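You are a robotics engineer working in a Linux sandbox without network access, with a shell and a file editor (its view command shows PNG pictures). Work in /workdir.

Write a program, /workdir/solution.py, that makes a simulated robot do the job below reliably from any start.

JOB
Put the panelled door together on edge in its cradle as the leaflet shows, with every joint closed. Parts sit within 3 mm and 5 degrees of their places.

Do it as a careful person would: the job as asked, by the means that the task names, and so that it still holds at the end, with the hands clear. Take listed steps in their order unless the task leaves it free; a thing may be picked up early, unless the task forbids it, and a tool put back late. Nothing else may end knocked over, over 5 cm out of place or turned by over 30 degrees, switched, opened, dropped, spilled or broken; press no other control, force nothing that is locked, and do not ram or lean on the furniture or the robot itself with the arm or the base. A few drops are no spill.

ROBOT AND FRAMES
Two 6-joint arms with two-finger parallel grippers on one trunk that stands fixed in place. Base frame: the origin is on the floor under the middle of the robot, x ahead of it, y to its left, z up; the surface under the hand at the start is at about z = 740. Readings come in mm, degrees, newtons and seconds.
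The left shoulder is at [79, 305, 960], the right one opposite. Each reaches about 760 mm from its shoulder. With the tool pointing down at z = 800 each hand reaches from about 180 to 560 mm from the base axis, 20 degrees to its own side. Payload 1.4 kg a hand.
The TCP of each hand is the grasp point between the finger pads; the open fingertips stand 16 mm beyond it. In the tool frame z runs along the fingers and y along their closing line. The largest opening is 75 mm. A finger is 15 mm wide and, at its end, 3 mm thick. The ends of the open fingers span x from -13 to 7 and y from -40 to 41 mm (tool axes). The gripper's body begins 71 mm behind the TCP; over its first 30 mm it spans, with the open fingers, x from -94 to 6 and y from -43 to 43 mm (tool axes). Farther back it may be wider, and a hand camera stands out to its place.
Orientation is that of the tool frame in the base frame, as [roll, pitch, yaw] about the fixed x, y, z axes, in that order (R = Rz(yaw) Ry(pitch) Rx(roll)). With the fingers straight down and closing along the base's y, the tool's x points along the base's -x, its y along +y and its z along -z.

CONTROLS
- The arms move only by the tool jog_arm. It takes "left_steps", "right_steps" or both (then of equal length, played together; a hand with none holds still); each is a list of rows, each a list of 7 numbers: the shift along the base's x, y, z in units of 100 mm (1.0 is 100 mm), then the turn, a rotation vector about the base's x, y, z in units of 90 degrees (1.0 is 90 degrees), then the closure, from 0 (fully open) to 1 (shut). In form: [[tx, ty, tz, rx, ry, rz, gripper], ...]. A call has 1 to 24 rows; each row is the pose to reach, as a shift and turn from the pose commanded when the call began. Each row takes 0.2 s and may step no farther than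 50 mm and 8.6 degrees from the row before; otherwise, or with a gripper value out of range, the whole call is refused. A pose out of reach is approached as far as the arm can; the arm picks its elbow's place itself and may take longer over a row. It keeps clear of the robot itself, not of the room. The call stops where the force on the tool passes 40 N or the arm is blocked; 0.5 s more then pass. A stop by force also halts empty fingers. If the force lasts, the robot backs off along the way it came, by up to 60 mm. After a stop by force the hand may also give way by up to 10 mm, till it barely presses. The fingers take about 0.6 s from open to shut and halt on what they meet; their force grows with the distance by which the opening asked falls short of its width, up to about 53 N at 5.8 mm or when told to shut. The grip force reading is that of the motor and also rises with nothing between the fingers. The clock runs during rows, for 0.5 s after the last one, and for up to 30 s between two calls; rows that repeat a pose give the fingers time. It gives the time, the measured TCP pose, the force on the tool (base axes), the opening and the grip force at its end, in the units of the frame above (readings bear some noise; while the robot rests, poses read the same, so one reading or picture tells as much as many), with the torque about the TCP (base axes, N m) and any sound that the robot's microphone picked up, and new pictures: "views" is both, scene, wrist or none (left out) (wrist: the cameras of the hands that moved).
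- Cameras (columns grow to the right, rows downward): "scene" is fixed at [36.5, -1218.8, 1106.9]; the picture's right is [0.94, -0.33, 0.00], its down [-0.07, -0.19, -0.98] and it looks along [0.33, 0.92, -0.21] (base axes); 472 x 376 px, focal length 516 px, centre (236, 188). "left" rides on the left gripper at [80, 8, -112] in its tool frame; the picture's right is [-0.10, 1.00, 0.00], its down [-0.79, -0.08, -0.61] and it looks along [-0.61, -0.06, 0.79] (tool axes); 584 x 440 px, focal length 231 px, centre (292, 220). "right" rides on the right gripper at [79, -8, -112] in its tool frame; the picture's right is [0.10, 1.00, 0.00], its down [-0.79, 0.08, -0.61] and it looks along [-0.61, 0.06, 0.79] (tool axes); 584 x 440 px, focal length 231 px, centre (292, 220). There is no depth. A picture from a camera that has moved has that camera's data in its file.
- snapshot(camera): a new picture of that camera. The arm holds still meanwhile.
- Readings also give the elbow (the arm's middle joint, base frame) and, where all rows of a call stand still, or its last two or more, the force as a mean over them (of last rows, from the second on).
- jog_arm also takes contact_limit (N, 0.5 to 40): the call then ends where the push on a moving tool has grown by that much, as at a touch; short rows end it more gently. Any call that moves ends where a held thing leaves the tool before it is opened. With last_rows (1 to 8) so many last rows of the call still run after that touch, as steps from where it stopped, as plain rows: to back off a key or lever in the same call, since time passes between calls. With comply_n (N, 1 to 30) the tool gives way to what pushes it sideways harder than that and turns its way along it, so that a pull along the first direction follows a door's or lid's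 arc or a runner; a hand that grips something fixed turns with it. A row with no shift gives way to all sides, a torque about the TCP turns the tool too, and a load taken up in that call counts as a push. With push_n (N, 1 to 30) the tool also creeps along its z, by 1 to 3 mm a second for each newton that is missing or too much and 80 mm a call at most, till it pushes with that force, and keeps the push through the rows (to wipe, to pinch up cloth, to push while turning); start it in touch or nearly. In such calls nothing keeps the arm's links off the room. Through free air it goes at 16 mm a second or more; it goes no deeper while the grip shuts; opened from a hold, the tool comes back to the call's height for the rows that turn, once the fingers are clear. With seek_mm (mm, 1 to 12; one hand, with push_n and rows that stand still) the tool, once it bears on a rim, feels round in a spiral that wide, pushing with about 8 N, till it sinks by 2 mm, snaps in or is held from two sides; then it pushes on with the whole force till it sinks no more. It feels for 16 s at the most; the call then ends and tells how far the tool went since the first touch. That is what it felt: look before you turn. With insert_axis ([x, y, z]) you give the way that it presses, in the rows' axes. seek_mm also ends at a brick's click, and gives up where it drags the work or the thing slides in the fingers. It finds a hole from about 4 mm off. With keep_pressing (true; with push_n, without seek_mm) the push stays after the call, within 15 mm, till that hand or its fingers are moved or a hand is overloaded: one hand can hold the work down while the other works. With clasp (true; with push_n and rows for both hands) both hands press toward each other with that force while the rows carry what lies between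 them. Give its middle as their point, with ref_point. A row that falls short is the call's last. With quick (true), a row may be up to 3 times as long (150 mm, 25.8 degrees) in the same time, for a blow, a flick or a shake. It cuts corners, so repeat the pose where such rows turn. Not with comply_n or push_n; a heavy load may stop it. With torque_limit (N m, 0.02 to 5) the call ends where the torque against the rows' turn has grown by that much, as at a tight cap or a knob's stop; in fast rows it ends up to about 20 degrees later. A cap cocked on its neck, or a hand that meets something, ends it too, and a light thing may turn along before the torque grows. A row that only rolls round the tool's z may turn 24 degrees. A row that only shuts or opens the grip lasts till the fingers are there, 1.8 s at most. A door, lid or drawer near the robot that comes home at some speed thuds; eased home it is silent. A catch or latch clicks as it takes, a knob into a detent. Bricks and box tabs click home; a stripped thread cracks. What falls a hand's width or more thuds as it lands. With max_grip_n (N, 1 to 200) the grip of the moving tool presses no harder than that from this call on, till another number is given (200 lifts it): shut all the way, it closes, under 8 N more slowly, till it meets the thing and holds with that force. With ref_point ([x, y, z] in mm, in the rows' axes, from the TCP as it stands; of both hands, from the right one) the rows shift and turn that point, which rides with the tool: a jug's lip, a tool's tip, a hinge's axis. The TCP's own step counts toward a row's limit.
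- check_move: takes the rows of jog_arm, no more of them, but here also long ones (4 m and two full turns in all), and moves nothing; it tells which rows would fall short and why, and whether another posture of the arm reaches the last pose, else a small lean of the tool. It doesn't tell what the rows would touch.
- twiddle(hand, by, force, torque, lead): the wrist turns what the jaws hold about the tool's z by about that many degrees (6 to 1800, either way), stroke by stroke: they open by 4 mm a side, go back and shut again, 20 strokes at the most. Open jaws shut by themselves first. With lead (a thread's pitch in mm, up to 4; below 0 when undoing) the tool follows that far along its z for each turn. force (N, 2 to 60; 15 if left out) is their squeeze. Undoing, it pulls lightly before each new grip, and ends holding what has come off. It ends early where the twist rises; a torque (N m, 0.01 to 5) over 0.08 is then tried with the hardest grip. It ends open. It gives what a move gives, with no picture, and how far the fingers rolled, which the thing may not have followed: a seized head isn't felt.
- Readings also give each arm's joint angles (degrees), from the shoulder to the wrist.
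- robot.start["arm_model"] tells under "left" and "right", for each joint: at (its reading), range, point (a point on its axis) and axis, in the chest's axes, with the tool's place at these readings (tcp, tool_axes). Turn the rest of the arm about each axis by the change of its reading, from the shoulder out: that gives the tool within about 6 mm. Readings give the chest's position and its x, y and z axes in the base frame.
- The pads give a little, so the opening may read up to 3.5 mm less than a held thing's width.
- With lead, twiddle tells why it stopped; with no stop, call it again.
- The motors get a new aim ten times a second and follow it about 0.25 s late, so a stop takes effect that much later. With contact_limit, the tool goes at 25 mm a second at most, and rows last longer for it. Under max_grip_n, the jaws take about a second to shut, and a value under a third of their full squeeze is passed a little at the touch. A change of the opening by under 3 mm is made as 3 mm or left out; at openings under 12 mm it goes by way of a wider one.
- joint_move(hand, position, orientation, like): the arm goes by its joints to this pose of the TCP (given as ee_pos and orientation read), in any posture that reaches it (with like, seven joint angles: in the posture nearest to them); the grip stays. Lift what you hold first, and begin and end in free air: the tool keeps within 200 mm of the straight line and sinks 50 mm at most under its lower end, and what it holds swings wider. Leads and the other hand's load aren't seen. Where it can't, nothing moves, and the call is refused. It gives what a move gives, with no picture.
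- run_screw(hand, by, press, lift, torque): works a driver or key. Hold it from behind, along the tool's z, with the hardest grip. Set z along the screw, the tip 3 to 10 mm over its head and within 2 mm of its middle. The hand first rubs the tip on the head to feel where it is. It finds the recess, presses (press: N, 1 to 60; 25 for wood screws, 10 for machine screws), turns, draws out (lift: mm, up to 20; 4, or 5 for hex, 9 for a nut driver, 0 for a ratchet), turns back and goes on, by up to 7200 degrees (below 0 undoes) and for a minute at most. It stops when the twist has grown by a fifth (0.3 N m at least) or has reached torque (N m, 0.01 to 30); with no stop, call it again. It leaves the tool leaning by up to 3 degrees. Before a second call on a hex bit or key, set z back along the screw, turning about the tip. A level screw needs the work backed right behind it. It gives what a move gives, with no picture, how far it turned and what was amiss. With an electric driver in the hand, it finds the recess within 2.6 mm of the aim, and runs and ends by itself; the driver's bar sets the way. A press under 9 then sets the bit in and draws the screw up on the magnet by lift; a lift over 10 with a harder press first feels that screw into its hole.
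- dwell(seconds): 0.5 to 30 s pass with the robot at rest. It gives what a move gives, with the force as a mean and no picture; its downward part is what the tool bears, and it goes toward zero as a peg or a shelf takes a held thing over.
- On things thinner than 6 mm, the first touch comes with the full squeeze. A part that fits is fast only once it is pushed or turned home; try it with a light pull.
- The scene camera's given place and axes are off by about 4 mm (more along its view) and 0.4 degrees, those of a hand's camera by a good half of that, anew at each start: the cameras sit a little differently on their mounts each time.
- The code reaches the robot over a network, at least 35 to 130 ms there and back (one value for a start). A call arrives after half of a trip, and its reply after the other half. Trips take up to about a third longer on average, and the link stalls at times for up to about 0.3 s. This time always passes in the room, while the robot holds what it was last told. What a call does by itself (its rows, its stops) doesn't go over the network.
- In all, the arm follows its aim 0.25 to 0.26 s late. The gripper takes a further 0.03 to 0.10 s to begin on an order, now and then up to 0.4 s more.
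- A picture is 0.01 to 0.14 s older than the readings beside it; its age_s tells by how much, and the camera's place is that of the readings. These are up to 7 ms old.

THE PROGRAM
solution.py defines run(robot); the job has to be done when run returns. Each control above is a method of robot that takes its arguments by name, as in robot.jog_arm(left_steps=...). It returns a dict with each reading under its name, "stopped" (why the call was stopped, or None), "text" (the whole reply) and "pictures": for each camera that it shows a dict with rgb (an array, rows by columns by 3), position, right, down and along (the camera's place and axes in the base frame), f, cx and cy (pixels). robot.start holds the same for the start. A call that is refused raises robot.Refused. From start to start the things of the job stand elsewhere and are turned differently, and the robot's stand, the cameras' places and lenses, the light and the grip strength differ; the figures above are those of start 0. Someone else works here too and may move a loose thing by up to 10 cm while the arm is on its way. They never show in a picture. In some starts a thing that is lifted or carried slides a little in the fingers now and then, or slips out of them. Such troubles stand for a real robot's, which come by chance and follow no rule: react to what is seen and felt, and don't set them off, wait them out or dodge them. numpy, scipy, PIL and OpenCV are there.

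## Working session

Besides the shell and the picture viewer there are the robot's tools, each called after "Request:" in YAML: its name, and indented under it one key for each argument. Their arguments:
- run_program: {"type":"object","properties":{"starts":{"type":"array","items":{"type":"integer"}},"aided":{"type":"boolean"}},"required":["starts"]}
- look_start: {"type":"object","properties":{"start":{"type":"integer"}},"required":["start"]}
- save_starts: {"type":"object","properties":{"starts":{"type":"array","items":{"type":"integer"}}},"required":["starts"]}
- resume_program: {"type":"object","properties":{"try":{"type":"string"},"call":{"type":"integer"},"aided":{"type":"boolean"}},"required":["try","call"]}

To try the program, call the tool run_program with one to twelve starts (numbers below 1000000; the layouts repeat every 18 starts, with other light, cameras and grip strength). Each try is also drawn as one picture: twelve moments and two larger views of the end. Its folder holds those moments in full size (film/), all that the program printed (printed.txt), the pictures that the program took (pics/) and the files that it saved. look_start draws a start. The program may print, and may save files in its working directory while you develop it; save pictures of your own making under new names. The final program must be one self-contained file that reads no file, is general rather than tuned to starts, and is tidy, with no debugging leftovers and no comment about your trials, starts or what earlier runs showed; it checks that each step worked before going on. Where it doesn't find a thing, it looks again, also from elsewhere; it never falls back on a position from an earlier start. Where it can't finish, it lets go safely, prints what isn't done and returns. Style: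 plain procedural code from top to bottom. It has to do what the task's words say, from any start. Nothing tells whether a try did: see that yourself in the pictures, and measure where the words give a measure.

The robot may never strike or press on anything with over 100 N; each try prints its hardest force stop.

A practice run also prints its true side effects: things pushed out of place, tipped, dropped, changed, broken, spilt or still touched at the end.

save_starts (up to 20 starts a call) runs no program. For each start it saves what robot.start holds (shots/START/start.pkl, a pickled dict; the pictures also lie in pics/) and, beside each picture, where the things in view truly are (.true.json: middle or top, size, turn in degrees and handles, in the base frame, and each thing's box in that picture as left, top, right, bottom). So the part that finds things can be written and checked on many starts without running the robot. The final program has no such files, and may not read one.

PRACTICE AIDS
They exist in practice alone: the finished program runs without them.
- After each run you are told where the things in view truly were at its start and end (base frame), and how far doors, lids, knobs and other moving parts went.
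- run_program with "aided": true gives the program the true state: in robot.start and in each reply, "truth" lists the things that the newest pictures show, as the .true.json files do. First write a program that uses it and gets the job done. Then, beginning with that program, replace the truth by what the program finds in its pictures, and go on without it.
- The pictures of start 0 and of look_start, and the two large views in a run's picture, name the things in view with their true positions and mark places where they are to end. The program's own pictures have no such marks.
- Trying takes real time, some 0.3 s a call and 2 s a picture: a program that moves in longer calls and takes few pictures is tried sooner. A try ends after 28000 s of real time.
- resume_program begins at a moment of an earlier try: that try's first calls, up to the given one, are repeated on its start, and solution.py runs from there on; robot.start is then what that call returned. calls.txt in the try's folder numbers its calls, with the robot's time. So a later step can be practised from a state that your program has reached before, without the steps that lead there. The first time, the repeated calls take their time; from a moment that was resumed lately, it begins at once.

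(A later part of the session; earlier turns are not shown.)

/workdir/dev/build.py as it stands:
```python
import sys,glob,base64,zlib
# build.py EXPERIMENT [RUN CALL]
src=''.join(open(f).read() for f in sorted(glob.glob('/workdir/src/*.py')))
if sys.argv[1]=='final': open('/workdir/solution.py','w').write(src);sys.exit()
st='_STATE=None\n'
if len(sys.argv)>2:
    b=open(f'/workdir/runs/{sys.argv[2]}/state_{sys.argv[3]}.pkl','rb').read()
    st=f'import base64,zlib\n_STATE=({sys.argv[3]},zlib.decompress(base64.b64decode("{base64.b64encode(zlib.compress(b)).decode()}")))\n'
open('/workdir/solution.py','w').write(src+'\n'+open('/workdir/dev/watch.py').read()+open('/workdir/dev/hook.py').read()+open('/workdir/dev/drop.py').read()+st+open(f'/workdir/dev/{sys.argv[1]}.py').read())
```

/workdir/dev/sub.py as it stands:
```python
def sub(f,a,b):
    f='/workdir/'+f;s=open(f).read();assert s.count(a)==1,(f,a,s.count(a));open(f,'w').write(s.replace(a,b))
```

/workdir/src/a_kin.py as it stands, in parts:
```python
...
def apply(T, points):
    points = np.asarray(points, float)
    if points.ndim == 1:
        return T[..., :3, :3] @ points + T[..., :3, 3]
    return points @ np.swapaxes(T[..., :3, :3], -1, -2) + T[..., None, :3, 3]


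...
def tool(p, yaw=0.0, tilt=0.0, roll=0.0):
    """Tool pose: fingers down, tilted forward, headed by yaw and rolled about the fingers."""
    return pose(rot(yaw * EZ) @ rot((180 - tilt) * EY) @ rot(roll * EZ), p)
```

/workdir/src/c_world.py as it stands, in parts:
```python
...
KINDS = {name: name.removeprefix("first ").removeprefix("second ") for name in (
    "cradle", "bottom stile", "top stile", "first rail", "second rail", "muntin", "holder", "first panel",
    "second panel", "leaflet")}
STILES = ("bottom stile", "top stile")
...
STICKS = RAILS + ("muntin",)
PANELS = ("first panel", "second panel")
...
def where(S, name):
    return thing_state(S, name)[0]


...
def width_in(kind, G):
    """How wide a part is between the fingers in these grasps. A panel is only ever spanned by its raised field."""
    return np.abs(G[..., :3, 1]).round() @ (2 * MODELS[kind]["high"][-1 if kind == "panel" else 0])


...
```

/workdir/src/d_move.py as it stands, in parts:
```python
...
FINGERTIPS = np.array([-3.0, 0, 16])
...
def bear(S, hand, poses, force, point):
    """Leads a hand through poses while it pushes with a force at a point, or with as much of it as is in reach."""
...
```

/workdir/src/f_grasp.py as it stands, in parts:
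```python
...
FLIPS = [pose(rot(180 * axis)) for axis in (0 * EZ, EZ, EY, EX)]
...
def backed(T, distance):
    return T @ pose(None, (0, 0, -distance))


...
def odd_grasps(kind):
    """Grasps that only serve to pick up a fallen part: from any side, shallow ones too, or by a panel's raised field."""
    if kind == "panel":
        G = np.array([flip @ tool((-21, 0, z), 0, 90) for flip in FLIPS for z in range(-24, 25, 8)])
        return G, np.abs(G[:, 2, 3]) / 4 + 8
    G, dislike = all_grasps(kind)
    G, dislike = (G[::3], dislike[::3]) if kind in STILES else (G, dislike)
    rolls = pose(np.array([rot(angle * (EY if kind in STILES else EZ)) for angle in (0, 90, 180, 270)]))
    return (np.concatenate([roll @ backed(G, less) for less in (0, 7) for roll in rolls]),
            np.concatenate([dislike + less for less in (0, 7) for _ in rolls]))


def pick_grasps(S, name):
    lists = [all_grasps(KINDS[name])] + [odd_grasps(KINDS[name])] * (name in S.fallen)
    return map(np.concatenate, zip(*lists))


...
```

```bash
cd /workdir; sed -n 1,330p src/g_work.py
```

```text
# ---------------------------------------------------------------- taking parts

def reach_for(S, name, hand, G, opening):
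    """Brings open fingers to the pose G on a part. Tells whether the part was still in its place."""
    planned = where(S, name)
    set_fingers(S, hand, opening)
    travel(S, hand, solve(S, hand, backed(planned @ G, 45)))
    for distance in (22, 0):
        view = look(S, hand)
        if name in STICKS + STILES and not S.things[name].hand and name not in S.missing:
            along = EY if name in STILES else EZ
            refit(S, view, name, pose(None, np.outer((-18, -9, 9, 18), along)), np.r_[0.1 + 3 * along, 0.1, 0.1, 0.1])
        if name in S.in_holder and name in view["lost"]:
            S.missing = S.missing | S.in_holder | {"holder"}
        if name in S.missing or np.linalg.norm((where(S, name) - planned)[:3, 3]) > 14:
            return False
        settle(S, hand, backed(where(S, name) @ G, distance), 1.5)
    return True


def close_on(S, name, hand, G):
    """Shuts a hand on a part. Tells whether the part now lies between its pads."""
    width, opening = width_in(KINDS[name], G), opening_for(S, name, G)
    S.failures.append((name, hand, where(S, name) @ G))
    if not reach_for(S, name, hand, G, opening):
        return False
    if width > 60:
        T = where(S, name) @ backed(G, -2)
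        bear(S, hand, [T] * 3, 7 * T[:3, 2], apply(T, FINGERTIPS))
    set_fingers(S, hand, 0)
    if name in RAILS and abs(S.arms[hand].width - GRIP_WIDTH["muntin"] + 0.6) < 1.2 and not S.things[name].hand and "muntin" not in S.done:
        swap(S, name, "muntin")
        S.unsure = S.unsure | {name}
    if name in S.unsure or not width - (7.5 if name in PANELS else 5.5) < S.arms[hand].width < width + 2.5:
        set_fingers(S, hand, opening)
        glide(S, hand, backed(hand_pose(S, hand), 45))
        return False
    S.failures.pop()
    T = hand_pose(S, hand)
    off = inv(T) @ where(S, name) @ G
    off = twist(np.r_[off[:3, 3], turn_of(off)] * (1, 0, 1, 0, 1, 0))
    define(S, name, T @ off @ inv(G), (2.5, 0.4, 2.5, 1, 1.5, 0.7), hand_state(S, hand)[1], hand, T)
    S.arms[hand].holds, S.in_holder = name, S.in_holder - {name}
    return True


def turn_round(S, name):
    """Turns a part that can't be taken as it lies, by pinching it askew. A panel turns its holder along."""
    things = S.in_holder | {"holder"} if name in S.in_holder else {name}
    so_far, opening = S.holder_turn * (name in PANELS), GRIP_WIDTH[KINDS[name]] + 30
    before, options = where(S, min(things, key=len)), []
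    G, dislike = all_grasps(KINDS[name])
    for angle in np.array([-24, -16, -8, 8, 16, 24]) - so_far:
        trial, cost = fork(S), abs(angle + so_far) / 8
        for thing in things:
            define(trial, thing, turned(where(S, thing), angle * EZ, where(S, name)[:3, 3]), 0.1)
        if name not in PANELS and gap(part_balls(name, where(trial, name)), pose(None, 5 * EZ), obstacles(S, skip=name)) < 3:
            continue
        for part in sorted(things - {"holder"}):
            plan = plan_part(trial, part)
            cost += plan.cost if plan else np.inf if part == name else 30
            define(trial, part, seat(S, part), 0.1)
        poses = where(S, name) @ G
        poses[:, :3, :3] = rot(angle * EZ) @ poses[:, :3, :3]
        for hand in HANDS if np.isfinite(cost) and 4 < abs(angle) < 30 else ():
            take_cost, has_room = takings(S, name, hand, poses, opening)
            take_cost += np.linalg.norm((poses - where(S, name))[:, :2, 3], axis=1) / 20
            options += [(cost + take_cost[k], hand, poses[k], angle) for k, in cheapest(take_cost + dislike, has_room, 1)]
    if not options:
        raise Trouble(f"no hand can bring the {name} to its place")
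    _, hand, T, angle = min(options, key=lambda option: option[0])
    park(S, OTHER[hand])
    if reach_for(S, name, hand, inv(where(S, name)) @ T, opening):
        for less in (8, 14, 20, 26, 32, 38, 75, 12):
            set_fingers(S, hand, opening - less)
        for thing in things:
            define(S, thing, turned(where(S, thing), angle * EZ, T[:3, 3]), (5, 5, 0.2, 0.2, 0.2, 4))
        S.missing, S.holder_turn = S.missing | things, S.holder_turn + angle * (name in PANELS)
        glide(S, hand, backed(hand_pose(S, hand), 45))
        find_missing(S)
        if name in PANELS:
            S.holder_turn += turn_of(where(S, "holder") @ inv(before))[2] - angle


def can_take(S, name):
    G, _ = pick_grasps(S, name)
    for hand in HANDS:
        cost, has_room = takings(S, name, hand, where(S, name) @ G, opening_for(S, name, G) + 8)
        if cheapest(np.where(cost < 3, cost, np.inf), has_room, 1):
            return True
    return False


def drag_ways(S, name, tips):
    """Hands, tool poses and shifts, shortest first, that drag a part over the table to where it can be taken."""
    T, boxes, rng = where(S, name), obstacles(S, skip=name), np.random.default_rng(len(S.failures))
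    R = Rot.from_euler("ZYZ", rng.uniform((-180, 115, -180), (180, 180, 180), (1500, 3)), degrees=True).as_matrix()
    starts = pose(R, tips - R @ FINGERTIPS)
    for way in [length * rot(angle * EZ) @ EX for length in (45, 80, 120, 170, 230) for angle in range(0, 360, 20)]:
        path, trial = np.linspace(0, way, 9), fork(S)
        room = gap(part_balls(name, T), pose(None, path + 4 * EZ), boxes)
        define(trial, name, shifted(T, way), 0.1)
        if room.min() < min(room[0] - 1, 2) or (T[:3, 3] + way)[0] < min(S.front + 40, T[0, 3]) or not can_take(trial, name):
            continue
        poses = shifted(starts[:, None], np.vstack([path[::2] + 10 * EZ, 45 * EZ, way + 45 * EZ]))
        cost = np.array([awkward(S, hand, poses) + shunned(S, name, hand, starts) + 4 * R[:, 2, 2] for hand in HANDS])
        for h, k in cheapest(cost, lambda h, k: clearance(S, HANDS[h], solve(S, HANDS[h], poses[k]), hand_balls(0), boxes).min() > 6, 1):
            yield HANDS[h], starts[k], way


def drag(S, name):
    """Drags a fallen part to a better place, with the shut fingertips pressed on its top. Tells whether there is one."""
    T = where(S, name)
    tips = T[:3, 3] + EZ * min(MODELS[KINDS[name]]["high"][-1 if name in PANELS else 0] / (np.abs(T[2, :3]) + 1e-6))
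    for hand, start, way in drag_ways(S, name, tips):
        S.failures.append((name, hand, start))
        park(S, OTHER[hand])
        set_fingers(S, hand, 0)
        travel(S, hand, solve(S, hand, shifted(start, 45 * EZ)))
        look(S, hand)
        start = shifted(start, (where(S, name) - T)[:3, 3])
        settle(S, hand, shifted(start, 12 * EZ), 2)
        path = np.linspace(0, way, int(np.linalg.norm(way) / 20) + 2)
        for k, shift in enumerate(path):
            force = -5 * EZ + 3 * way / np.linalg.norm(way) * (k > 0)
            bear(S, hand, line(hand_pose(S, hand), shifted(start, shift), 8), force, apply(hand_pose(S, hand), FINGERTIPS))
        define(S, name, shifted(T, way), 1.0)
        lose(S, name)
        bear(S, hand, [hand_pose(S, hand)], 2 * EZ, tips + way)
        glide(S, hand, shifted(hand_pose(S, hand), 70 * EZ))
        set_fingers(S, hand, 75)
        return True
    return False


def free_panel(S, name, hand):
    """Draws a panel out of its slot, or leaves it there again if the holder comes along. Tells whether it is out."""
    low, holder = hand_pose(S, hand), where(S, "holder")
    leant = turned(low, -1.5 * np.sign(SLOTS[name][0, 3]) * holder[:3, 1], apply(where(S, name), foot_of(name)))
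    move(S, hand, postures(S, hand, [shifted(leant, up * EZ) for up in (0, 0, 8, 16, 26, 36)]))
    settle(S, hand, shifted(leant, 34 * EZ), 4)
    loosen(S, "holder", (2, 2, 0, 0, 0, 1.5))
    with suppress(NoWay):
        view = go_look(S, [OTHER[hand]], corners(S, "holder"), 180, 480)
        refit(S, view, "holder", pose(None, np.outer((12, 22, 32), EZ)), (3, 3, 3, 2, 3, 2))
    park(S, OTHER[hand])
    if where(S, "holder")[2, 3] < TABLE + 8:
        return True
    define(S, "holder", holder, (5, 5, 0.2, 0.2, 0.2, 4))
    slide(S, name, low @ inv(grip_of(S, name)), -3 * EZ, 8)
    slotted = hand_pose(S, hand)[2, 3] < low[2, 3] + 8
    if slotted:
        let_go(S, name)
        S.in_holder = S.in_holder | {name}
    else:
        settle(S, hand, shifted(low, 45 * EZ), 4)
    S.missing = S.missing | S.in_holder | {"holder"}
    return not slotted


def fetch(S, name):
    """Picks a part up, unless a hand has it already. Gives the plan for it."""
    for _ in range(6):
        if not any(arm.holds for arm in S.arms.values()):
            sort_sticks(S)
        plan, in_holder = plan_part(S, name), name in S.in_holder
        if S.things[name].hand:
            if plan is None:
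                raise Trouble(f"no hand can bring the {name} to its place")
            return plan
        if plan is None:
            if name not in S.fallen or not drag(S, name):
                turn_round(S, name)
            continue
        park(S, OTHER[plan.hand])
        if in_holder:
            loosen(S, "holder", (1.5, 1.5, 0, 0, 0, 0.7))
        if not close_on(S, name, plan.hand, plan.grasp):
            continue
        if not in_holder:
            glide(S, plan.hand, shifted(hand_pose(S, plan.hand), 34 * EZ))
        if not in_holder or free_panel(S, name, plan.hand):
            look(S, plan.hand)
            return plan
    raise Trouble(f"I can't get hold of the {name}")


def hand_over(S, name, plan):
    giver, taker = plan.hand, plan.then.hand
    S.failures.append((name, giver, plan.place @ grip_of(S, name)))
    travel(S, giver, solve(S, giver, plan.place @ grip_of(S, name)))
    S.failures.pop()
    if name in PANELS:
        loosen(S, name, (2, 0.1, 2, 0.3, 2, 0.3), hand_pose(S, giver))
        with suppress(NoWay):
            go_look(S, [taker], corners(S, name), 190, 330, np.outer(BOTH, where(S, name)[:3, 0]))
    if not close_on(S, name, taker, plan.then.grasp):
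        raise Trouble(f"the {taker} hand didn't get the {name}")
    S.arms[giver].holds = None
    set_fingers(S, giver, S.arms[giver].width + 18)
    glide(S, giver, backed(hand_pose(S, giver), 55))
    look(S, giver)
    park(S, giver)


# ---------------------------------------------------------------- mating parts

UNDER = {"first panel": ("first rail", "muntin"), "second panel": ("muntin", "second rail"), "top stile": RAILS}
PLAY_OF_FRAME = 12.0
TILT = 2.5


def offset(S, name, point):
    """How far a point of a part is from its place, in the door's axes."""
    return where(S, "cradle")[:3, :3].T @ (apply(where(S, name), point) - apply(seat(S, name), point))


def raised(S, name, up, aside=(0, 0)):
    return shifted(seat(S, name), where(S, "cradle")[:3, :3] @ (*aside, up))


def leaning(goal, pivot, shift, lean):
    """A part's pose, turned about its pivot and shifted from its goal, both in the goal's axes."""
    return goal @ pose(rot(lean), np.add(pivot, shift)) @ pose(None, -np.asarray(pivot, float))


def place(S, name, T, within=1.0, point=(0, 0, 0)):
    """Brings a held part through free air to a pose."""
    grip = grip_of(S, name)
    settle(S, S.things[name].hand, T @ grip, within, apply(inv(grip), point))


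def press(S, name, poses, force, point):
    """Leads a held part through poses while it pushes with a force at one of its points."""
    bear(S, S.things[name].hand, np.array(poses) @ grip_of(S, name), force, apply(where(S, name), point))


def slide(S, name, T, force=(0, 0, 0), steps=4, point=(0, 0, 0)):
    press(S, name, [between(where(S, name), T, min(k / steps, 1)) for k in range(1, steps + 3)], force, point)


def creep(S, name, goal, push, point, floor=-np.inf):
    """Leads a part over its mates in short steps, pushing down at a point, and onward as hard as it takes.

    It ends where the point is level with its goal or is held back, or where the part has sunk to the floor."""
    way = (apply(goal, point) - apply(where(S, name), point)) * (1, 1, 0)
    way, onward = way / np.linalg.norm(way), 0.6 * (np.linalg.norm(way) > 6)
    for k in range(16):
        now = apply(where(S, name), point)
        miss = (apply(goal, point) - now) * (1, 1, 0)
        if ends(S, name)[:, 2].max() < floor or onward > push + 3 or (k and miss @ way < 1.5):
            return
        target = now + miss / max(np.linalg.norm(miss) / 4, 1) - 1.5 * EZ
        press(S, name, [shifted(goal, target - apply(goal, point))] * 2, onward * way - push * EZ, point)
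        onward += (target - apply(where(S, name), point)) @ way / (way @ springs(S, S.things[name].hand, now)[1] @ way)


def bring(S, name, plan):
    """Carries a part to over its seat, and sets the other hand to watch. Gives the hands whose cameras see it."""
    hand, kind = plan.hand, KINDS[name]
    grip, half = grip_of(S, name), MODELS[kind]["high"][0, 1]
    above = leaning(seat(S, name), foot_of(name), (0, 0, DEPTH[kind] + 26), (0, -LEAN.get(kind, 0), 0))
    travel(S, hand, solve(S, hand, above @ grip))
    loosen(S, name, (2, 0.1, 2, 0.3, 2, 0.3), hand_pose(S, hand))
    look(S, hand)
    points = apply(raised(S, name, DEPTH[kind]), foot_of(name) + np.array(
        [(x, y, z) for x in (-11, 11) for y in (-half, 0, half) for z in (-8, 2, 25)]))
    across = np.cross(EZ, points.mean(0) - camera_state(S, {"hand": hand})[0][:3, 3])
    faces = 0.9 * np.outer(BOTH, across / np.linalg.norm(across)) + 0.44 * EZ
    lowest = raised(S, name, plan.height) @ grip
    later = [body for T in (lowest, withdrawn(kind, lowest)) for body in arm_bodies(S, hand, solve(S, hand, T))]
    try:
        go_look(S, [OTHER[hand]], points, 130 + half / 3, 330, faces, later)
    except NoWay:
        return [hand]
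    return [hand, OTHER[hand]]


def sway(S, amount):
    """Takes the parts that are in the door to be at their seats, but leaning by about so many degrees."""
    carrier, pitch = "cradle", 0.05
    for name in [name for name in SEATS if name in S.done]:
        T = seat(S, name)
        define(S, name, T, (0.3, 0.4, 0.25, pitch, 0.15 + amount, 0.1), thing_state(S, carrier)[1], frame=T @ pose(None, foot_of(name)))
        carrier, pitch = name if name in STILES else carrier, 0.1 + amount / 2


def watch(S, eyes, amount=0.6):
    sway(S, amount)
    for hand in eyes:
        look(S, hand)


def cradle_stile(S, name, eyes):
    """Leads the stile into the cradle, which has no chamfer: one edge first, against an end and a side, then upright."""
    corner = np.array([-10, 140, -18])

    def at(roll, pitch, x, y, z):
        return leaning(seat(S, name), corner, (x - 0.5, 0.5 - y, z), (-pitch, -roll, 0))

    for up in (29, 25):
        place(S, name, at(16, 3, 4.5, 8, up), 1.5, corner)
        watch(S, eyes)
    slide(S, name, at(16, 3, 4, 8, 15), -EZ, 3, corner * EZ)
    for y in (8, -7):
        creep(S, name, at(16, 3, 3.5, y, 15), 1.5, corner * EZ)
    down = (0, 0, 0.5, 0.5, -1), (0, 0, -6), 6
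    for T, force, steps in (((16, -0.5, 2, -2, 15.5), (0, 5, -2), 4), ((16, 0, -2, -1, 15.5), (-2, 3, -2), 3),
                            ((0, 0, -1, -1, 11), (-2, 2, -2), 8), down):
        slide(S, name, at(*T), force, steps, corner * EZ)
    watch(S, eyes)
    if np.diff(ends(S, name)[:, 2])[0] > 10:
        for T, force, steps in (((0, 3, 0.5, -1, 7), (0, 7, -1), 4), ((0, 2, 0.5, -1, 5), (0, 4, -5), 3), down):
            slide(S, name, at(*T), force, steps, corner * EZ)
        watch(S, eyes)
    return ends(S, name)[:, 2].max() < DEPTH[name] - 5


def wiggle(S, name, T, push, sway=2.5):
    """Pushes a part down toward a pose while the push circles, so that it slips off edges."""
    angles = np.arange(12) * np.pi / 3
    forces = np.c_[sway * np.cos(angles), sway * np.sin(angles), np.full(12, -push)]
    press(S, name, [T] * 14, [*forces, -push * EZ, -push * EZ], foot_of(name))


def ends(S, name):
    """How far the two ends of a part's lower edge are from their places."""
    half = min(MODELS[KINDS[name]]["high"][0, 1], 122) * (name not in STICKS)
```

```bash
cd /workdir; sed -n 331,600p src/g_work.py; cat dev/hook.py
```

```text
    return np.array([offset(S, name, foot_of(name) + s * half * EY) for s in BOTH])


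def mouths(S, name):
    """How far the two ends of a part's lower edge are from the openings under them, which sway with the frame."""
    return ends(S, name) - (np.array([offset(S, stick, 75 * EZ) * (1, 1, 0) for stick in UNDER[name]]) if name in UNDER else 0)


def poke(S, name, bias, swing):
    """Lifts a part and sets it down on its mates. Each joint takes a run-up, so that it lags alike each time."""
    hand, grip, depth = S.things[name].hand, grip_of(S, name), DEPTH[KINDS[name]]
    top = depth + (28 if name in PANELS else 11)
    rise = np.linspace(0, top - ends(S, name)[:, 2].min(), 4)[1:]
    heights = [top, top, *np.arange(top, depth + 4, -4), *(depth + np.array([3, 1, -1, -3, -4, -4, -4]))]
    poses = [shifted(where(S, name), up * EZ) for up in rise]
    poses += [leaning(seat(S, name), foot_of(name), bias[:3] + up * EZ, bias[3:]) for up in heights]
    Q = postures(S, hand, [T @ grip for T in poses])
    Q[3:5] += swing
    send(S, hand, lead(S, hand, Q))


def rub(S, name, point, far, home, sideways, push):
    """Leads a part that bears on its mates out to a pose and home again, pushing down at a point and aside on the way out."""
    out, back = np.r_[np.linspace(0, 1, 9)[1:], 1, 1], np.r_[np.linspace(1, 0, 6)[1:], 0, 0]
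    poses = [between(where(S, name), far, s) for s in out] + [between(home, far, s) for s in back]
    aside = np.r_[out, np.maximum(2 * back - 1, 0)][:, None] * (seat(S, name)[:3, :3] @ sideways)
    press(S, name, poses, aside - push * EZ, point)


def coax_stick(S, name, attempt):
    """Rubs a tenon toward its mortise. Beside it, the tenon rides in the groove, which ends at a rail's mortise."""
    off = seat(S, name)[:3, :3].T @ (apply(where(S, name), foot_of(name)) - apply(seat(S, name), foot_of(name)))
    if attempt > 1 or abs(off[0]) > 3 or abs(off[1]) > 7:
        return False
    way = (-off * (1, 1, 0)) / np.linalg.norm(off[:2])
    if abs(off[0]) < 1.2:
        way = EY * (1 if name in RAILS and off[1] < 1.5 else -np.sign(off[1]) * (-1) ** (attempt * (abs(off[1]) < 1)))
    far, home = (leaning(seat(S, name), foot_of(name), shift + (off[2] - 1) * EZ, (0, 0, 0)) for shift in (1.5 * way, 0))
    rub(S, name, foot_of(name), far, home, (3.5 + 1.5 * attempt) * way, 3)
    wiggle(S, name, raised(S, name, DEPTH["rail"] - 4), 7)
    return True


def coax_panel(S, name, attempt):
    """Sweeps a panel to and fro till first its lower corner, then the other one drops into its groove.

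    The frame sways along, and slips under the panel at the ends of its play."""
    off, side, foot = mouths(S, name), leading_side(S, name), foot_of(name)
    miss, _, height = off[::side][0]
    if (abs(miss) > 4.5 and height > DEPTH["panel"] - 2) or np.abs(off[:, :2]).max() > 9 or height > DEPTH["panel"] + 10:
        return False
    for out in -np.sign(miss) * np.array([0, 1, -1, 1, 0]):
        goal = leaning(seat(S, name), foot, out * (PLAY_OF_FRAME + 4.5 + 1.5 * attempt) * EX, (-side * TILT, 2.5 * out, 1.5 * side * out))
        creep(S, name, goal, 2, foot, (DEPTH["panel"] - 5) * abs(out))
    return True


def coax_stile(S, name, attempt):
    """Sweeps the top stile across the frame till the tenons ride in its groove, and along till they find their mortises."""
    off, foot = mouths(S, name), foot_of(name)
    if np.abs(off[:, :2]).max() > 3.5 and off[:, 2].min() > DEPTH[name] - 1.5:
        return False
    for x, y in -np.sign(off.mean(0)[:2]) * np.array([(0, 0), (1, 0), (-1, 0), (0, 1), (0, -1), (0, 0)]):
        goal = leaning(seat(S, name), foot, (x * (PLAY_OF_FRAME + 2.5 + attempt), y * (9 + attempt), 0), (0, 2.5 * x, 0))
        high_end = np.clip(-12 * np.diff(ends(S, name)[:, 2]), -80, 80) * EY
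        creep(S, name, goal, 5, foot + high_end, (DEPTH[name] - 4) * abs(x + y))
    return True


def leading_side(S, name):
    """The end of a part that is nearer to the hand."""
    return 1 if backed(grip_of(S, name), 20)[1, 3] > 0 else -1


def entered(S, name):
    off = mouths(S, name)
    return off[:, 2].max() < DEPTH[KINDS[name]] - 3 and np.abs(off[:, :2]).max() < (5 if name in STICKS else 7)


def enter(S, name, eyes):
    """Sets a part onto its mates, and corrects the aim by where it lands. Tells whether it has gone in."""
    hand, depth, foot = S.things[name].hand, DEPTH[KINDS[name]], foot_of(name)
    coax = coax_stick if name in STICKS else coax_panel if name in PANELS else coax_stile
    swing = np.where(jacobian(hand, S.arms[hand].q, apply(where(S, name), foot))[2] > -0.01, 0.7, -0.7)
    aim = np.array([0, 0.6 * (name in RAILS), 0, -TILT * leading_side(S, name) * (name in PANELS), 0, 0])
    bias, lags = aim, []
    for k in range(7):
        poke(S, name, bias, swing)
        watch(S, eyes, 0.2)
        landing = inv(seat(S, name)) @ where(S, name)
        lags.append(np.r_[mouths(S, name).mean(0) @ SEATS[name][:3, :3] * (1, 1, 0), turn_of(landing)] - bias)
        bias = aim - np.clip(np.median(lags[1:][-3:] or lags, 0), -8, 8)
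        for attempt in range(5):
            if entered(S, name):
                return True
            if attempt == 4 or ends(S, name)[:, 2].max() < depth - 6 or not coax(S, name, attempt):
                break
            watch(S, eyes)
    return False


def let_go(S, name):
    """Eases the push on a part, opens the fingers and draws the hand away."""
    hand, kind = S.things[name].hand, KINDS[name]
    arm = S.arms[hand]
    send(S, hand, [arm.q + arm.sag] * 2)
    T, rows = thing_state(S, name)
    define(S, name, T, 0.3, rows)
    arm.holds = None
    set_fingers(S, hand, max(arm.width, GRIP_WIDTH[kind]) + 14)
    send(S, hand, lead(S, hand, postures(S, hand, line(hand_pose(S, hand), withdrawn(kind, hand_pose(S, hand)), 6))))


def lower(S, name, plan, eyes):
    """Leads a part that has entered down to where the hand lets it go. Tells whether it has got there."""
    if name in PANELS:
        for up in np.linspace(DEPTH["panel"], plan.height, 5)[1:]:
            slide(S, name, raised(S, name, up), (0, 0, -0.5), 6)
            watch(S, eyes)
        return np.all(np.abs(ends(S, name)) < (6, 6, 76))
    slide(S, name, raised(S, name, -1), (0, 0, -4), 4)
    for push in (12, 18, 24):
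        wiggle(S, name, raised(S, name, -1), push)
        slide(S, name, raised(S, name, 0), (0, 0, -2), 1)
        watch(S, eyes)
        if np.all(np.abs(ends(S, name)) < (7, 5, 1.5 + (push > 20))):
            return True
    return False


def draw_out(S, name, eyes):
    """Lifts a part straight out of its seat."""
    for pull in (0, 3, 6):
        off, top = ends(S, name), DEPTH[KINDS[name]] + 10
        if off[:, 2].min() < top - 7:
            slide(S, name, raised(S, name, top, off.mean(0)[:2]), pull * EZ, int((top - off[:, 2].min()) / 8) + 2)
            watch(S, eyes[:pull])


def put_in(S, name, plan):
    T, rows = thing_state(S, name)
    define(S, name, T @ plan.flip, 0, rows, plan.hand)
    S.failures.append((name, plan.hand, seat(S, name) @ grip_of(S, name)))
    eyes = bring(S, name, plan)
    mate = cradle_stile if name == "bottom stile" else enter
    for _ in range(3):
        if mate(S, name, eyes) and lower(S, name, plan, eyes):
            break
        draw_out(S, name, eyes)
    else:
        raise Trouble(f"the {name} doesn't go in")
    S.failures.pop()
    let_go(S, name)
    S.done.append(name)
    sway(S, 0)


def face_colours(S, view, name):
    """The colours that a view shows of the nearer face of a part in the door."""
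    C, (depth, half, _) = camera_state(S, view)[0], MODELS[KINDS[name]]["high"][0]
    T = inv(C) @ seat(S, name)
    face = np.meshgrid(depth * np.sign(inv(T)[0, 3]), np.linspace(-0.7, 0.7, 7) * half, np.arange(-63, 64, 7))
    X = apply(T, np.stack(face, -1).reshape(-1, 3))
    colours, seen = sample(view, view["rgb"], X)
    return colours[seen & (cast(scene_from(S, view, C), X / X[:, 2:])[0] > X[:, 2] - 6)] + 1


def fills_bay(S, view, name):
    """Whether a panel's bay shows dark walnut beside the muntin's light wood."""
    walnut, ash = face_colours(S, view, name), face_colours(S, view, "muntin")
    if min(len(walnut), len(ash)) < 20:
        return False
    red, green, _ = (walnut / np.median(ash, 0)).T
    return np.mean((green < 0.75) & (red > 1.08 * green)) > 0.8


def check_door(S):
    """Looks at the door, and takes the parts that aren't in their seats off the list of what is done."""
    doubts = set(S.done)
    for _ in range(4):
        sway(S, 0.1)
        newest = S.done[-1]
        loosen(S, newest, 1.5 * np.eye(6)[2])
        view = go_look(S, HANDS, np.vstack([corners(S, name) for name in S.done]), 190, 340, np.array([(-0.8, 0, 0.6), (0.8, 0, 0.6)]))
        for name in [name for name in S.done if name not in PANELS and (name == newest or name in view["lost"])]:
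            refit(S, view, name, pose(None, np.arange(0, 25, 6)[:, None] * EZ), (1, 1, 2, 1.5, 1.5, 0.5))
        doubts = {name for name in doubts if not (fills_bay(S, view, name) if name in PANELS else
                                                  name in view["seen"] and ends(S, name)[:, 2].max() < 2)}
        if not doubts:
            return
    for name in doubts:
        S.done.remove(name)
        if name in view["lost"] or name in PANELS:
            lose(S, name)


# ---------------------------------------------------------------- the job

def back_off(S):
    """After some trouble: eases both arms, frees them from the work and takes the empty hands aside."""
    for hand, arm in sorted(S.arms.items(), key=lambda item: item[1].holds is not None):
        with suppress(Trouble):
            send(S, hand, [arm.q + arm.sag] * 2)
        with suppress(Trouble):
            if arm.holds is None:
                set_fingers(S, hand, min(max(arm.width + 14, 45), 75))
            elif np.linalg.norm(offset(S, arm.holds, foot_of(arm.holds))[:2]) < 30:
                draw_out(S, arm.holds, [hand])
        with suppress(Trouble):
            move(S, hand, np.array(way_out(S, hand, arm.q)))
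        with suppress(Trouble):
            look(S, hand)
            if arm.holds is None:
                park(S, hand)


def lay_down(S, hand):
    """Lays what a hand holds on a free spot of the table."""
    name, rng = S.arms[hand].holds, np.random.default_rng(0)
    balls, boxes = carried_balls(S, hand), obstacles(S, hand)
    R = Rot.from_euler("ZYZ", rng.uniform((-180, 90, -180), (180, 180, 180), (3000, 3)), degrees=True).as_matrix()
    T = pose(R, rng.uniform((250, -550, 0), (650, 550, 0), (len(R), 3)))
    T[:, 2, 3] = TABLE + 3 - (apply(T, balls[:, :3])[..., 2] - balls[:, 3]).min(1)
    T = T[np.argsort((T @ inv(grip_of(S, name)))[:, 2, 3])]
    for low in T[leeway(solve(S, hand, T)) > 8]:
        Q = solve(S, hand, shifted(low, np.array([[0], [30], [60]]) * EZ))
        if leeway(Q).min() > 5 and np.all(clearance(S, hand, Q, balls, boxes) > (1, 25, 35)):
            travel(S, hand, Q[-1])
            glide(S, hand, low)
            let_go(S, name)
            return


def run(robot):
    S = new_state(robot)
    setbacks = 0
    while setbacks < 8 and len(S.done) < len(SEATS):
        count = len(S.done)
        try:
            name = next(name for name in (*(arm.holds for arm in S.arms.values()), *SEATS) if name and name not in S.done)
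            plan = fetch(S, name)
            while plan.then:
                hand_over(S, name, plan)
                plan = plan.then
            put_in(S, name, plan)
            check_door(S)
            park_both(S)
        except (Trouble, robot.Refused) as trouble:
            print(f"Trying again: {trouble}.")
            back_off(S)
        setbacks += max(count + 1 - len(S.done), 0)
    for hand, arm in S.arms.items():
        with suppress(Trouble):
            if arm.holds:
                lay_down(S, hand)
            park(S, hand)
    left = [name for name in SEATS if name not in S.done]
    print("Not in place: " + ", ".join(left) + "." if left else "The door is together.")


import pickle as _pickle, copy as _copy, traceback as _tb
np.set_printoptions(precision=2,suppress=True,linewidth=200)
_LOG=[];_G=SimpleNamespace(out=None,calls=0,checks=0,t=0,cpu0=0,S=None)
def P(*a):
    if _G.out is None: _G.out=open('out.txt','w')
    _print(f'[{_G.calls}]',*a,file=_G.out,flush=True)
def _dump(S):
    d={k:v for k,v in vars(S).items() if k!='robot'}
    return _pickle.dumps(d)
class _Spy:
    def __init__(s,r): s.r=r;s.start=r.start;s.Refused=r.Refused
    def __getattr__(s,n):
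        f=getattr(s.r,n)
        if n=='check_move':
            def c(**k):
                r=f(**k);_G.checks+=1
                if 'short' in r['text']: P('CHECK',r['text'][:150])
                return r
            return c
        def g(**k):
            st=_dump(_G.S) if _G.S is not None else None
            r=f(**k);_G.calls+=1;_G.t=r.get('t',_G.t)
            if st is not None and not r.get('pictures'): st=_pickle.dumps({a:b for a,b in _pickle.loads(st).items() if a!='P'})
            if len(_LOG)>0: _pickle.dump(_LOG.pop(),_G.log)
            if n!='snapshot': _G.last=r
            _LOG.append(dict(n=_G.calls,name=n,args=k,reply=r,S=st))
            if r.get('stopped'): P('STOPPED',r['stopped'])
            return r
        return g
def _mark(S,tag):
    P('MARK',tag,f't={_G.t} cpu={_time.process_time()-_G.cpu0:.0f} real={_time.monotonic()-_G.t0:.0f} checks={_G.checks}')
    open(f'state_{_G.calls}.pkl','wb').write(_dump(S))
_run0=run;_new0=new_state
def new_state(robot):
    if _STATE is not None: _G.calls=_STATE[0];_G.S=SimpleNamespace(robot=robot,**_pickle.loads(_STATE[1]))
    else: _G.S=_new0(robot)
    return _G.S
def run(robot):
    _watchdog(2000);_G.log=open('log.pkl','wb');_G.cpu0=_time.process_time();_G.t0=_time.monotonic();_G.verbose=0
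    try: _run0(_Spy(robot))
    except BaseException as e:
        P(_tb.format_exc());print('EXC',repr(e)[:200])
    _mark(_G.S,'end')
    _pickle.dump(_LOG.pop(),_G.log);_G.log.close()
    _sig.alarm(0)
_look0=look
def look(S,hand):
    v=_look0(S,hand)
    P('look',hand,' '.join(f"{n[:3]}{n[-3:]}:{a}/{b:.2f}" for n,(a,b) in v['seen'].items()),'LOST '+','.join(v['lost']) if v['lost'] else '')
    _LOG[-1]['after']=_dump(S)
    return v
_refit0=refit
def refit(S,view,name,*a):
    T=where(S,name);b=view['seen'].get(name);_refit0(S,view,name,*a)
    if view['seen'].get(name) is not b: P('REFIT',name,'%.2f>%.2f'%(b[1] if b else 0,view['seen'][name][1]),(inv(T)@where(S,name))[:3,3].round(1),turn_of(inv(T)@where(S,name)).round(1))
_move0=move
def move(S,hand,Q):
    _move0(S,hand,Q);a=S.arms[hand]
    if getattr(_G,'verbose',1): P('move',hand,len(Q),'err',Q[-1]-a.q,'sag',a.sag)
def rel(S,name,point=(0,0,0)):
    T=inv(seat(S,name))@where(S,name)
    return "d=%.1f %.1f %.1f t=%.1f %.1f %.1f"%(*(apply(T,point)-point),*turn_of(T))
def force(S,h):
    r=_G.last
    return "F=%.0f %.0f %.0f w=%.1f"%(*(r.get(h+"_mean force") or r[h+"_force"]),r[h+"_width"])
def desc(o,goal=pose()):
    if not o: return '----NONE----'
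    c=o.cost;hs=o.hand[0]
    while o.then: o=o.then;hs+=o.hand[0]
    g=inv(o.flip)@o.grasp;T=goal@g;z=T[:3,2]
    return f"{hs} c{c:.1f} p{g[1,3]:.0f},{g[2,3]:.0f} dir{np.degrees(np.arctan2(z[1],z[0])):.0f}/{np.degrees(np.arccos(-z[2])):.0f}{'u' if T[2,0]>.01 else ''} h{o.height:.0f}"
def _wrap(n,after):
    f=globals()[n]
    def g(S,*a,**k):
        r=f(S,*a,**k);after(S,r,*a,**k);return r
    globals()[n]=g
def _held(S): return ' | '.join(rel(S,a.holds,foot_of(a.holds))+' '+force(S,h) for h,a in S.arms.items() if a.holds)
_wrap('place',lambda S,r,*a,**k:P('place',_held(S)))
_creep0=creep
def creep(S,name,goal,push,point,*a):
    _G.cr=[];_creep0(S,name,goal,push,point,*a);c=_G.cr;_G.cr=None
    if c: P('creep to %.0f,%.0f:'%tuple((inv(seat(S,name))@goal@np.r_[foot_of(name),1])[:2]),' '.join(c))
def _pr(S,r,n,ps,F,p,**k):
    if getattr(_G,'cr',None) is None: P('press',np.array(F,float).reshape(-1,3)[-1],_held(S))
    else: e=ends(S,n);_G.cr.append('[%.0f,%.0f>%.0f,%.0f|%.0f,%.0f]'%(*F[:2],*e.mean(0)[:2],*(e[:,2]-DEPTH[KINDS[n]])))
_wrap('press',_pr)
_wrap('rub',lambda S,r,n,p,far,home,F,push:P('rub',F,p[1]))
_wrap('poke',lambda S,r,n,b,*a:P('poke',b.round(1),_held(S)))
def _tips(S):
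    if not any(a.holds in PANELS+('top stile',) for a in S.arms.values()): return ''
    n=next(a.holds for a in S.arms.values() if a.holds)
    return 'm '+' | '.join('%.1f,%.1f,%.1f'%tuple(m) for m in mouths(S,n)[::leading_side(S,n)])+' tips '+' '.join('%.1f,%.1f'%tuple(offset(S,n,(0,0,75))[:2]) for n in ('first rail','muntin','second rail'))
_wrap('watch',lambda S,r,*a,**k:P('   watch',_held(S),_tips(S)))
_wrap('plan_part',lambda S,r,n,*a,**k:P('plan',n,desc(r,seat(S,n))))
_wrap('close_on',lambda S,r,n,h,*a,**k:P('hold',n,h,r,force(S,h)))
_wrap('turn_round',lambda S,r,n:P('MARK turn',n,S.holder_turn))
_wrap('free_panel',lambda S,r,n,h:P('MARK freed',r,where(S,'holder')[:3,3],(inv(where(S,'holder'))@where(S,n))[:3,3]))
_wrap('sort_sticks',lambda S,r,*a:_mark(S,'sorted'))
_wrap('fetch',lambda S,r,n:_mark(S,'fetched '+n))
_wrap('hand_over',lambda S,r,n,*a:_mark(S,'handed'))
_wrap('check_door',lambda S,r:_mark(S,'checked %d '%len(S.done)+' '.join('%.1f/%.1f'%tuple(ends(S,n)[:,2]) for n in S.done[-1:])))
_print=print
def print(*a,**k): _print(*a,**k);P('MARK PRINT',*a)
_back0=back_off
def back_off(S):
    P('TRACE',' < '.join(f'{f.name}:{f.lineno}' for f in _tb.extract_tb(_sys.exc_info()[2])[::-1] if f.name!='g'));_back0(S)

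for _n in ('coax_panel','coax_stile'): _wrap(_n,lambda S,r,*a:r and P('coaxed'))
_wrap('enter',lambda S,r,n,*a:P('TRIAL',n,r))
```

```bash
cd /workdir; cat dev/watch.py; cat dev/ex17.py; cat > dev/ex18.py <<'E'
_G.drops={n:1 for n in STILES+STICKS}
E
sed -i 's/_watchdog(2000)/_watchdog(2400)/' dev/hook.py
python3 - <<'E'
exec(open('dev/sub.py').read())
sub('src/f_grasp.py','''    """Grasps that only serve to pick up a fallen part: from any side, shallow ones too, or by a panel's raised field."""
    if kind == "panel":
        G = np.array([flip @ tool((-21, 0, z), 0, 90) for flip in FLIPS for z in range(-24, 25, 8)])
        return G, np.abs(G[:, 2, 3]) / 4 + 8
''','''    """Grasps that only serve to pick up a fallen bar: from any side, and shallow ones too."""
''')
sub('src/f_grasp.py','[odd_grasps(KINDS[name])] * (name in S.fallen)','[odd_grasps(KINDS[name])] * (name in S.fallen - set(PANELS))')
sub('src/g_work.py','''    if width > 60:
        T = where(S, name) @ backed(G, -2)
        bear(S, hand, [T] * 3, 7 * T[:3, 2], apply(T, FINGERTIPS))
''','')
sub('src/c_world.py','''in these grasps. A panel is only ever spanned by its raised field."""''','''in these grasps. A panel is held by its raised field."""''')
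E
python3 dev/build.py ex18; ls runs | tail -5
```

```text
import os as _os, threading as _th, time as _time, sys as _sys, signal as _sig
class _Timeout(BaseException): pass
def _watchdog(limit):
    def f():
        t0=_time.monotonic()
        e=_th.Event()
        while _time.monotonic()-t0<limit+40: e.wait(2)
        print('WATCHDOG kill',flush=True); _os._exit(3)
    _th.Thread(target=f,daemon=True).start()
    def g(*a): raise _Timeout()
    try:
        _sig.signal(_sig.SIGALRM,g); _sig.alarm(int(limit))
    except Exception as e: print('no alarm',e)
_G.drops={n:1 for n in SEATS}
def _run0(robot):
    S=new_state(robot);name="first panel";_G.drops={name:1}
    for i in range(7):
        try:
            if i in (1,3) and name in S.fallen:
                sort_sticks(S);P('MARK test drag',drag(S,name))
            plan=fetch(S,name)
            if i>0: _G.armed=None
            while plan.then:
                hand_over(S,name,plan);plan=plan.then
            _G.drops[name]=1;_G.armed=name
            travel(S,plan.hand,solve(S,plan.hand,pose(None,(0,-200,60))@raised(S,name,150)@inv(plan.flip)@grip_of(S,name)))
        except Trouble as t:
            print('Trying again',t);back_off(S)
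037_start117
037_start118
037_start119
038_start0
038_start1
```

Request:
run_program:
  starts: [0,1,2,4]
  aided: true

```text
start 0: the program ran to its end; ended at 1214 s after 1078 calls; force stops 0; side effects: none; picture: runs/039_start0/film.png
truly, at the start (base frame, mm): ash stile middle [597.0, 9.0, 758.0], turned -73.0 degrees; ash stile middle [494.0, 339.0, 758.0], turned 25.0 degrees; ash rail middle [347.0, -213.0, 750.0], turned -106.0 degrees; ash rail middle [339.0, -420.0, 750.0], turned -97.0 degrees; ash muntin middle [338.0, -339.0, 750.0], turned -79.0 degrees; walnut panel middle [544.0, -334.0, 823.0], turned -123.0 degrees; walnut panel middle [588.0, -363.0, 823.0], turned -123.0 degrees; model drawer middle [326.0, 595.0, 760.0], turned -87.0 degrees; model drawer middle [439.0, 595.0, 760.0], turned -90.0 degrees; model drawer middle [552.0, 595.0, 760.0], turned -93.0 degrees; striped model door middle [331.0, 725.0, 793.0], turned -90.0 degrees; striped model door middle [369.0, 725.0, 793.0], turned -90.0 degrees; panel holder middle [566.0, -348.0, 752.0], turned -123.0 degrees; narrow model backboard middle [411.0, 725.0, 793.0], turned -90.0 degrees; narrow model backboard middle [449.0, 725.0, 793.0], turned -90.0 degrees; back holder middle [430.0, 725.0, 753.0], turned -90.0 degrees
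truly, at the end (base frame, mm): ash stile middle [470.0, -30.0, 770.0], turned -90.0 degrees; ash stile middle [470.0, -30.0, 944.0], turned -90.0 degrees; ash rail middle [470.0, 92.0, 857.0], turned -90.0 degrees; ash rail middle [470.0, -152.0, 857.0], turned 90.0 degrees; ash muntin middle [470.0, -30.0, 857.0], turned -90.0 degrees; walnut panel middle [470.0, 31.0, 856.0], turned -90.0 degrees; walnut panel middle [470.0, -91.0, 856.0], turned -90.0 degrees; model drawer middle [326.0, 595.0, 760.0], turned -87.0 degrees; striped model door middle [331.0, 725.0, 793.0], turned -90.0 degrees; model drawer middle [439.0, 595.0, 760.0], turned -90.0 degrees; striped model door middle [369.0, 725.0, 793.0], turned -90.0 degrees; narrow model backboard middle [411.0, 725.0, 793.0], turned -90.0 degrees; narrow model backboard middle [449.0, 725.0, 793.0], turned -90.0 degrees; back holder middle [430.0, 725.0, 753.0], turned -90.0 degrees; wide model backboard middle [487.0, 725.0, 793.0], turned -90.0 degrees; model drawer middle [552.0, 595.0, 760.0], turned -93.0 degrees
Trying again: the bottom stile has slipped out of the left hand.
Trying again: the first rail has slipped out of the right hand.
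Trying again: the second rail has slipped out of the right hand.
Trying again: the muntin has slipped out of the right hand.
Trying again: the top stile has slipped out of the left hand.
The door is together.

start 1: the program ran to its end; ended at 1608 s after 1442 calls; force stops 0; side effects: none; picture: runs/039_start1/film.png
truly, at the start (base frame, mm): ash stile middle [258.0, 57.0, 758.0], turned -84.0 degrees; ash stile middle [418.0, 417.0, 758.0], turned 17.0 degrees; ash rail middle [294.0, -136.0, 750.0], turned -90.0 degrees; ash rail middle [334.0, -365.0, 750.0], turned -79.0 degrees; ash muntin middle [263.0, -231.0, 750.0], turned -115.0 degrees; walnut panel middle [447.0, -241.0, 823.0], turned -67.0 degrees; walnut panel middle [495.0, -221.0, 823.0], turned -67.0 degrees; panel holder middle [471.0, -231.0, 752.0], turned -67.0 degrees; model drawer middle [339.0, 695.0, 760.0], turned -90.0 degrees; model drawer middle [226.0, 695.0, 760.0], turned -87.0 degrees; model drawer middle [452.0, 695.0, 760.0], turned -93.0 degrees
truly, at the end (base frame, mm): ash stile middle [370.0, 70.0, 770.0], turned -90.0 degrees; ash stile middle [370.0, 70.0, 944.0], turned -90.0 degrees; ash rail middle [370.0, 192.0, 857.0], turned -90.0 degrees; ash rail middle [370.0, -52.0, 857.0], turned 90.0 degrees; ash muntin middle [370.0, 70.0, 857.0], turned -90.0 degrees; walnut panel middle [370.0, 131.0, 856.0], turned 90.0 degrees; walnut panel middle [370.0, 10.0, 856.0], turned 90.0 degrees; model drawer middle [226.0, 695.0, 760.0], turned -87.0 degrees; model drawer middle [339.0, 695.0, 760.0], turned -90.0 degrees; striped model door middle [231.0, 825.0, 793.0], turned -90.0 degrees; model drawer middle [452.0, 695.0, 760.0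], turned -93.0 degrees; striped model door middle [269.0, 825.0, 793.0], turned -90.0 degrees; narrow model backboard middle [311.0, 825.0, 793.0], turned -90.0 degrees; narrow model backboard middle [349.0, 825.0, 793.0], turned -90.0 degrees; wide model backboard middle [387.0, 825.0, 793.0], turned -90.0 degrees; back holder middle [330.0, 825.0, 753.0], turned -90.0 degrees
Trying again: the bottom stile has slipped out of the left hand.
Trying again: the first rail has slipped out of the right hand.
Trying again: the second rail has slipped out of the right hand.
Trying again: the muntin has slipped out of the right hand.
Trying again: the muntin has slipped out of the right hand.
Trying again: the top stile has slipped out of the left hand.
The door is together.

start 2: the program ran to its end; ended at 1360 s after 1249 calls; force stops 0; side effects: none; picture: runs/039_start2/film.png
truly, at the start (base frame, mm): ash stile middle [341.0, 245.0, 758.0], turned -127.0 degrees; ash stile middle [406.0, 425.0, 758.0], turned 3.0 degrees; ash rail middle [366.0, -121.0, 750.0], turned -99.0 degrees; ash rail middle [354.0, -349.0, 750.0], turned -91.0 degrees; ash muntin middle [393.0, -265.0, 750.0], turned -85.0 degrees; walnut panel middle [539.0, -269.0, 823.0], turned -107.0 degrees; walnut panel middle [589.0, -284.0, 823.0], turned -107.0 degrees; panel holder middle [564.0, -277.0, 752.0], turned -107.0 degrees
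truly, at the end (base frame, mm): ash stile middle [470.0, 70.0, 770.0], turned 90.0 degrees; ash stile middle [470.0, 70.0, 944.0], turned -90.0 degrees; ash rail middle [470.0, 192.0, 857.0], turned -90.0 degrees; ash rail middle [470.0, -52.0, 857.0], turned 90.0 degrees; ash muntin middle [470.0, 70.0, 857.0], turned 90.0 degrees; walnut panel middle [469.0, 130.0, 856.0], turned -90.0 degrees; walnut panel middle [470.0, 9.0, 856.0], turned -90.0 degrees; model drawer middle [326.0, 695.0, 760.0], turned -87.0 degrees; model drawer middle [439.0, 695.0, 760.0], turned -90.0 degrees; striped model door middle [369.0, 825.0, 793.0], turned -90.0 degrees
Trying again: the bottom stile has slipped out of the left hand.
Trying again: the first rail has slipped out of the right hand.
Trying again: the second rail has slipped out of the right hand.
Trying again: the muntin has slipped out of the right hand.
Trying again: the top stile has slipped out of the left hand.
The door is together.

start 4: the program ran to its end; ended at 1591 s after 1304 calls; force stops 0; side effects: none; picture: runs/039_start4/film.png
truly, at the start (base frame, mm): ash stile middle [388.0, 395.0, 758.0], turned -7.0 degrees; ash stile middle [391.0, 483.0, 758.0], turned 8.0 degrees; ash rail middle [302.0, -63.0, 750.0], turned -94.0 degrees; ash rail middle [348.0, -222.0, 750.0], turned -75.0 degrees; ash muntin middle [360.0, -124.0, 750.0], turned -93.0 degrees; walnut panel middle [516.0, -107.0, 823.0], turned -118.0 degrees; walnut panel middle [561.0, -132.0, 823.0], turned -118.0 degrees
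truly, at the end (base frame, mm): ash stile middle [420.0, 170.0, 770.0], turned 90.0 degrees; ash stile middle [420.0, 169.0, 944.0], turned -90.0 degrees; ash rail middle [420.0, 47.0, 857.0], turned 90.0 degrees; ash rail middle [420.0, 292.0, 857.0], turned -90.0 degrees; ash muntin middle [420.0, 169.0, 857.0], turned 90.0 degrees; walnut panel middle [421.0, 229.0, 856.0], turned 90.0 degrees; walnut panel middle [420.0, 109.0, 856.0], turned -90.0 degrees
Trying again: the bottom stile has slipped out of the left hand.
Trying again: the first rail has slipped out of the right hand.
Trying again: the second rail has slipped out of the left hand.
Trying again: the second rail has slipped out of the left hand.
Trying again: the muntin has slipped out of the left hand.
Trying again: there is no free way for the left hand.
Trying again: the top stile has slipped out of the left hand.
The door is together.
```

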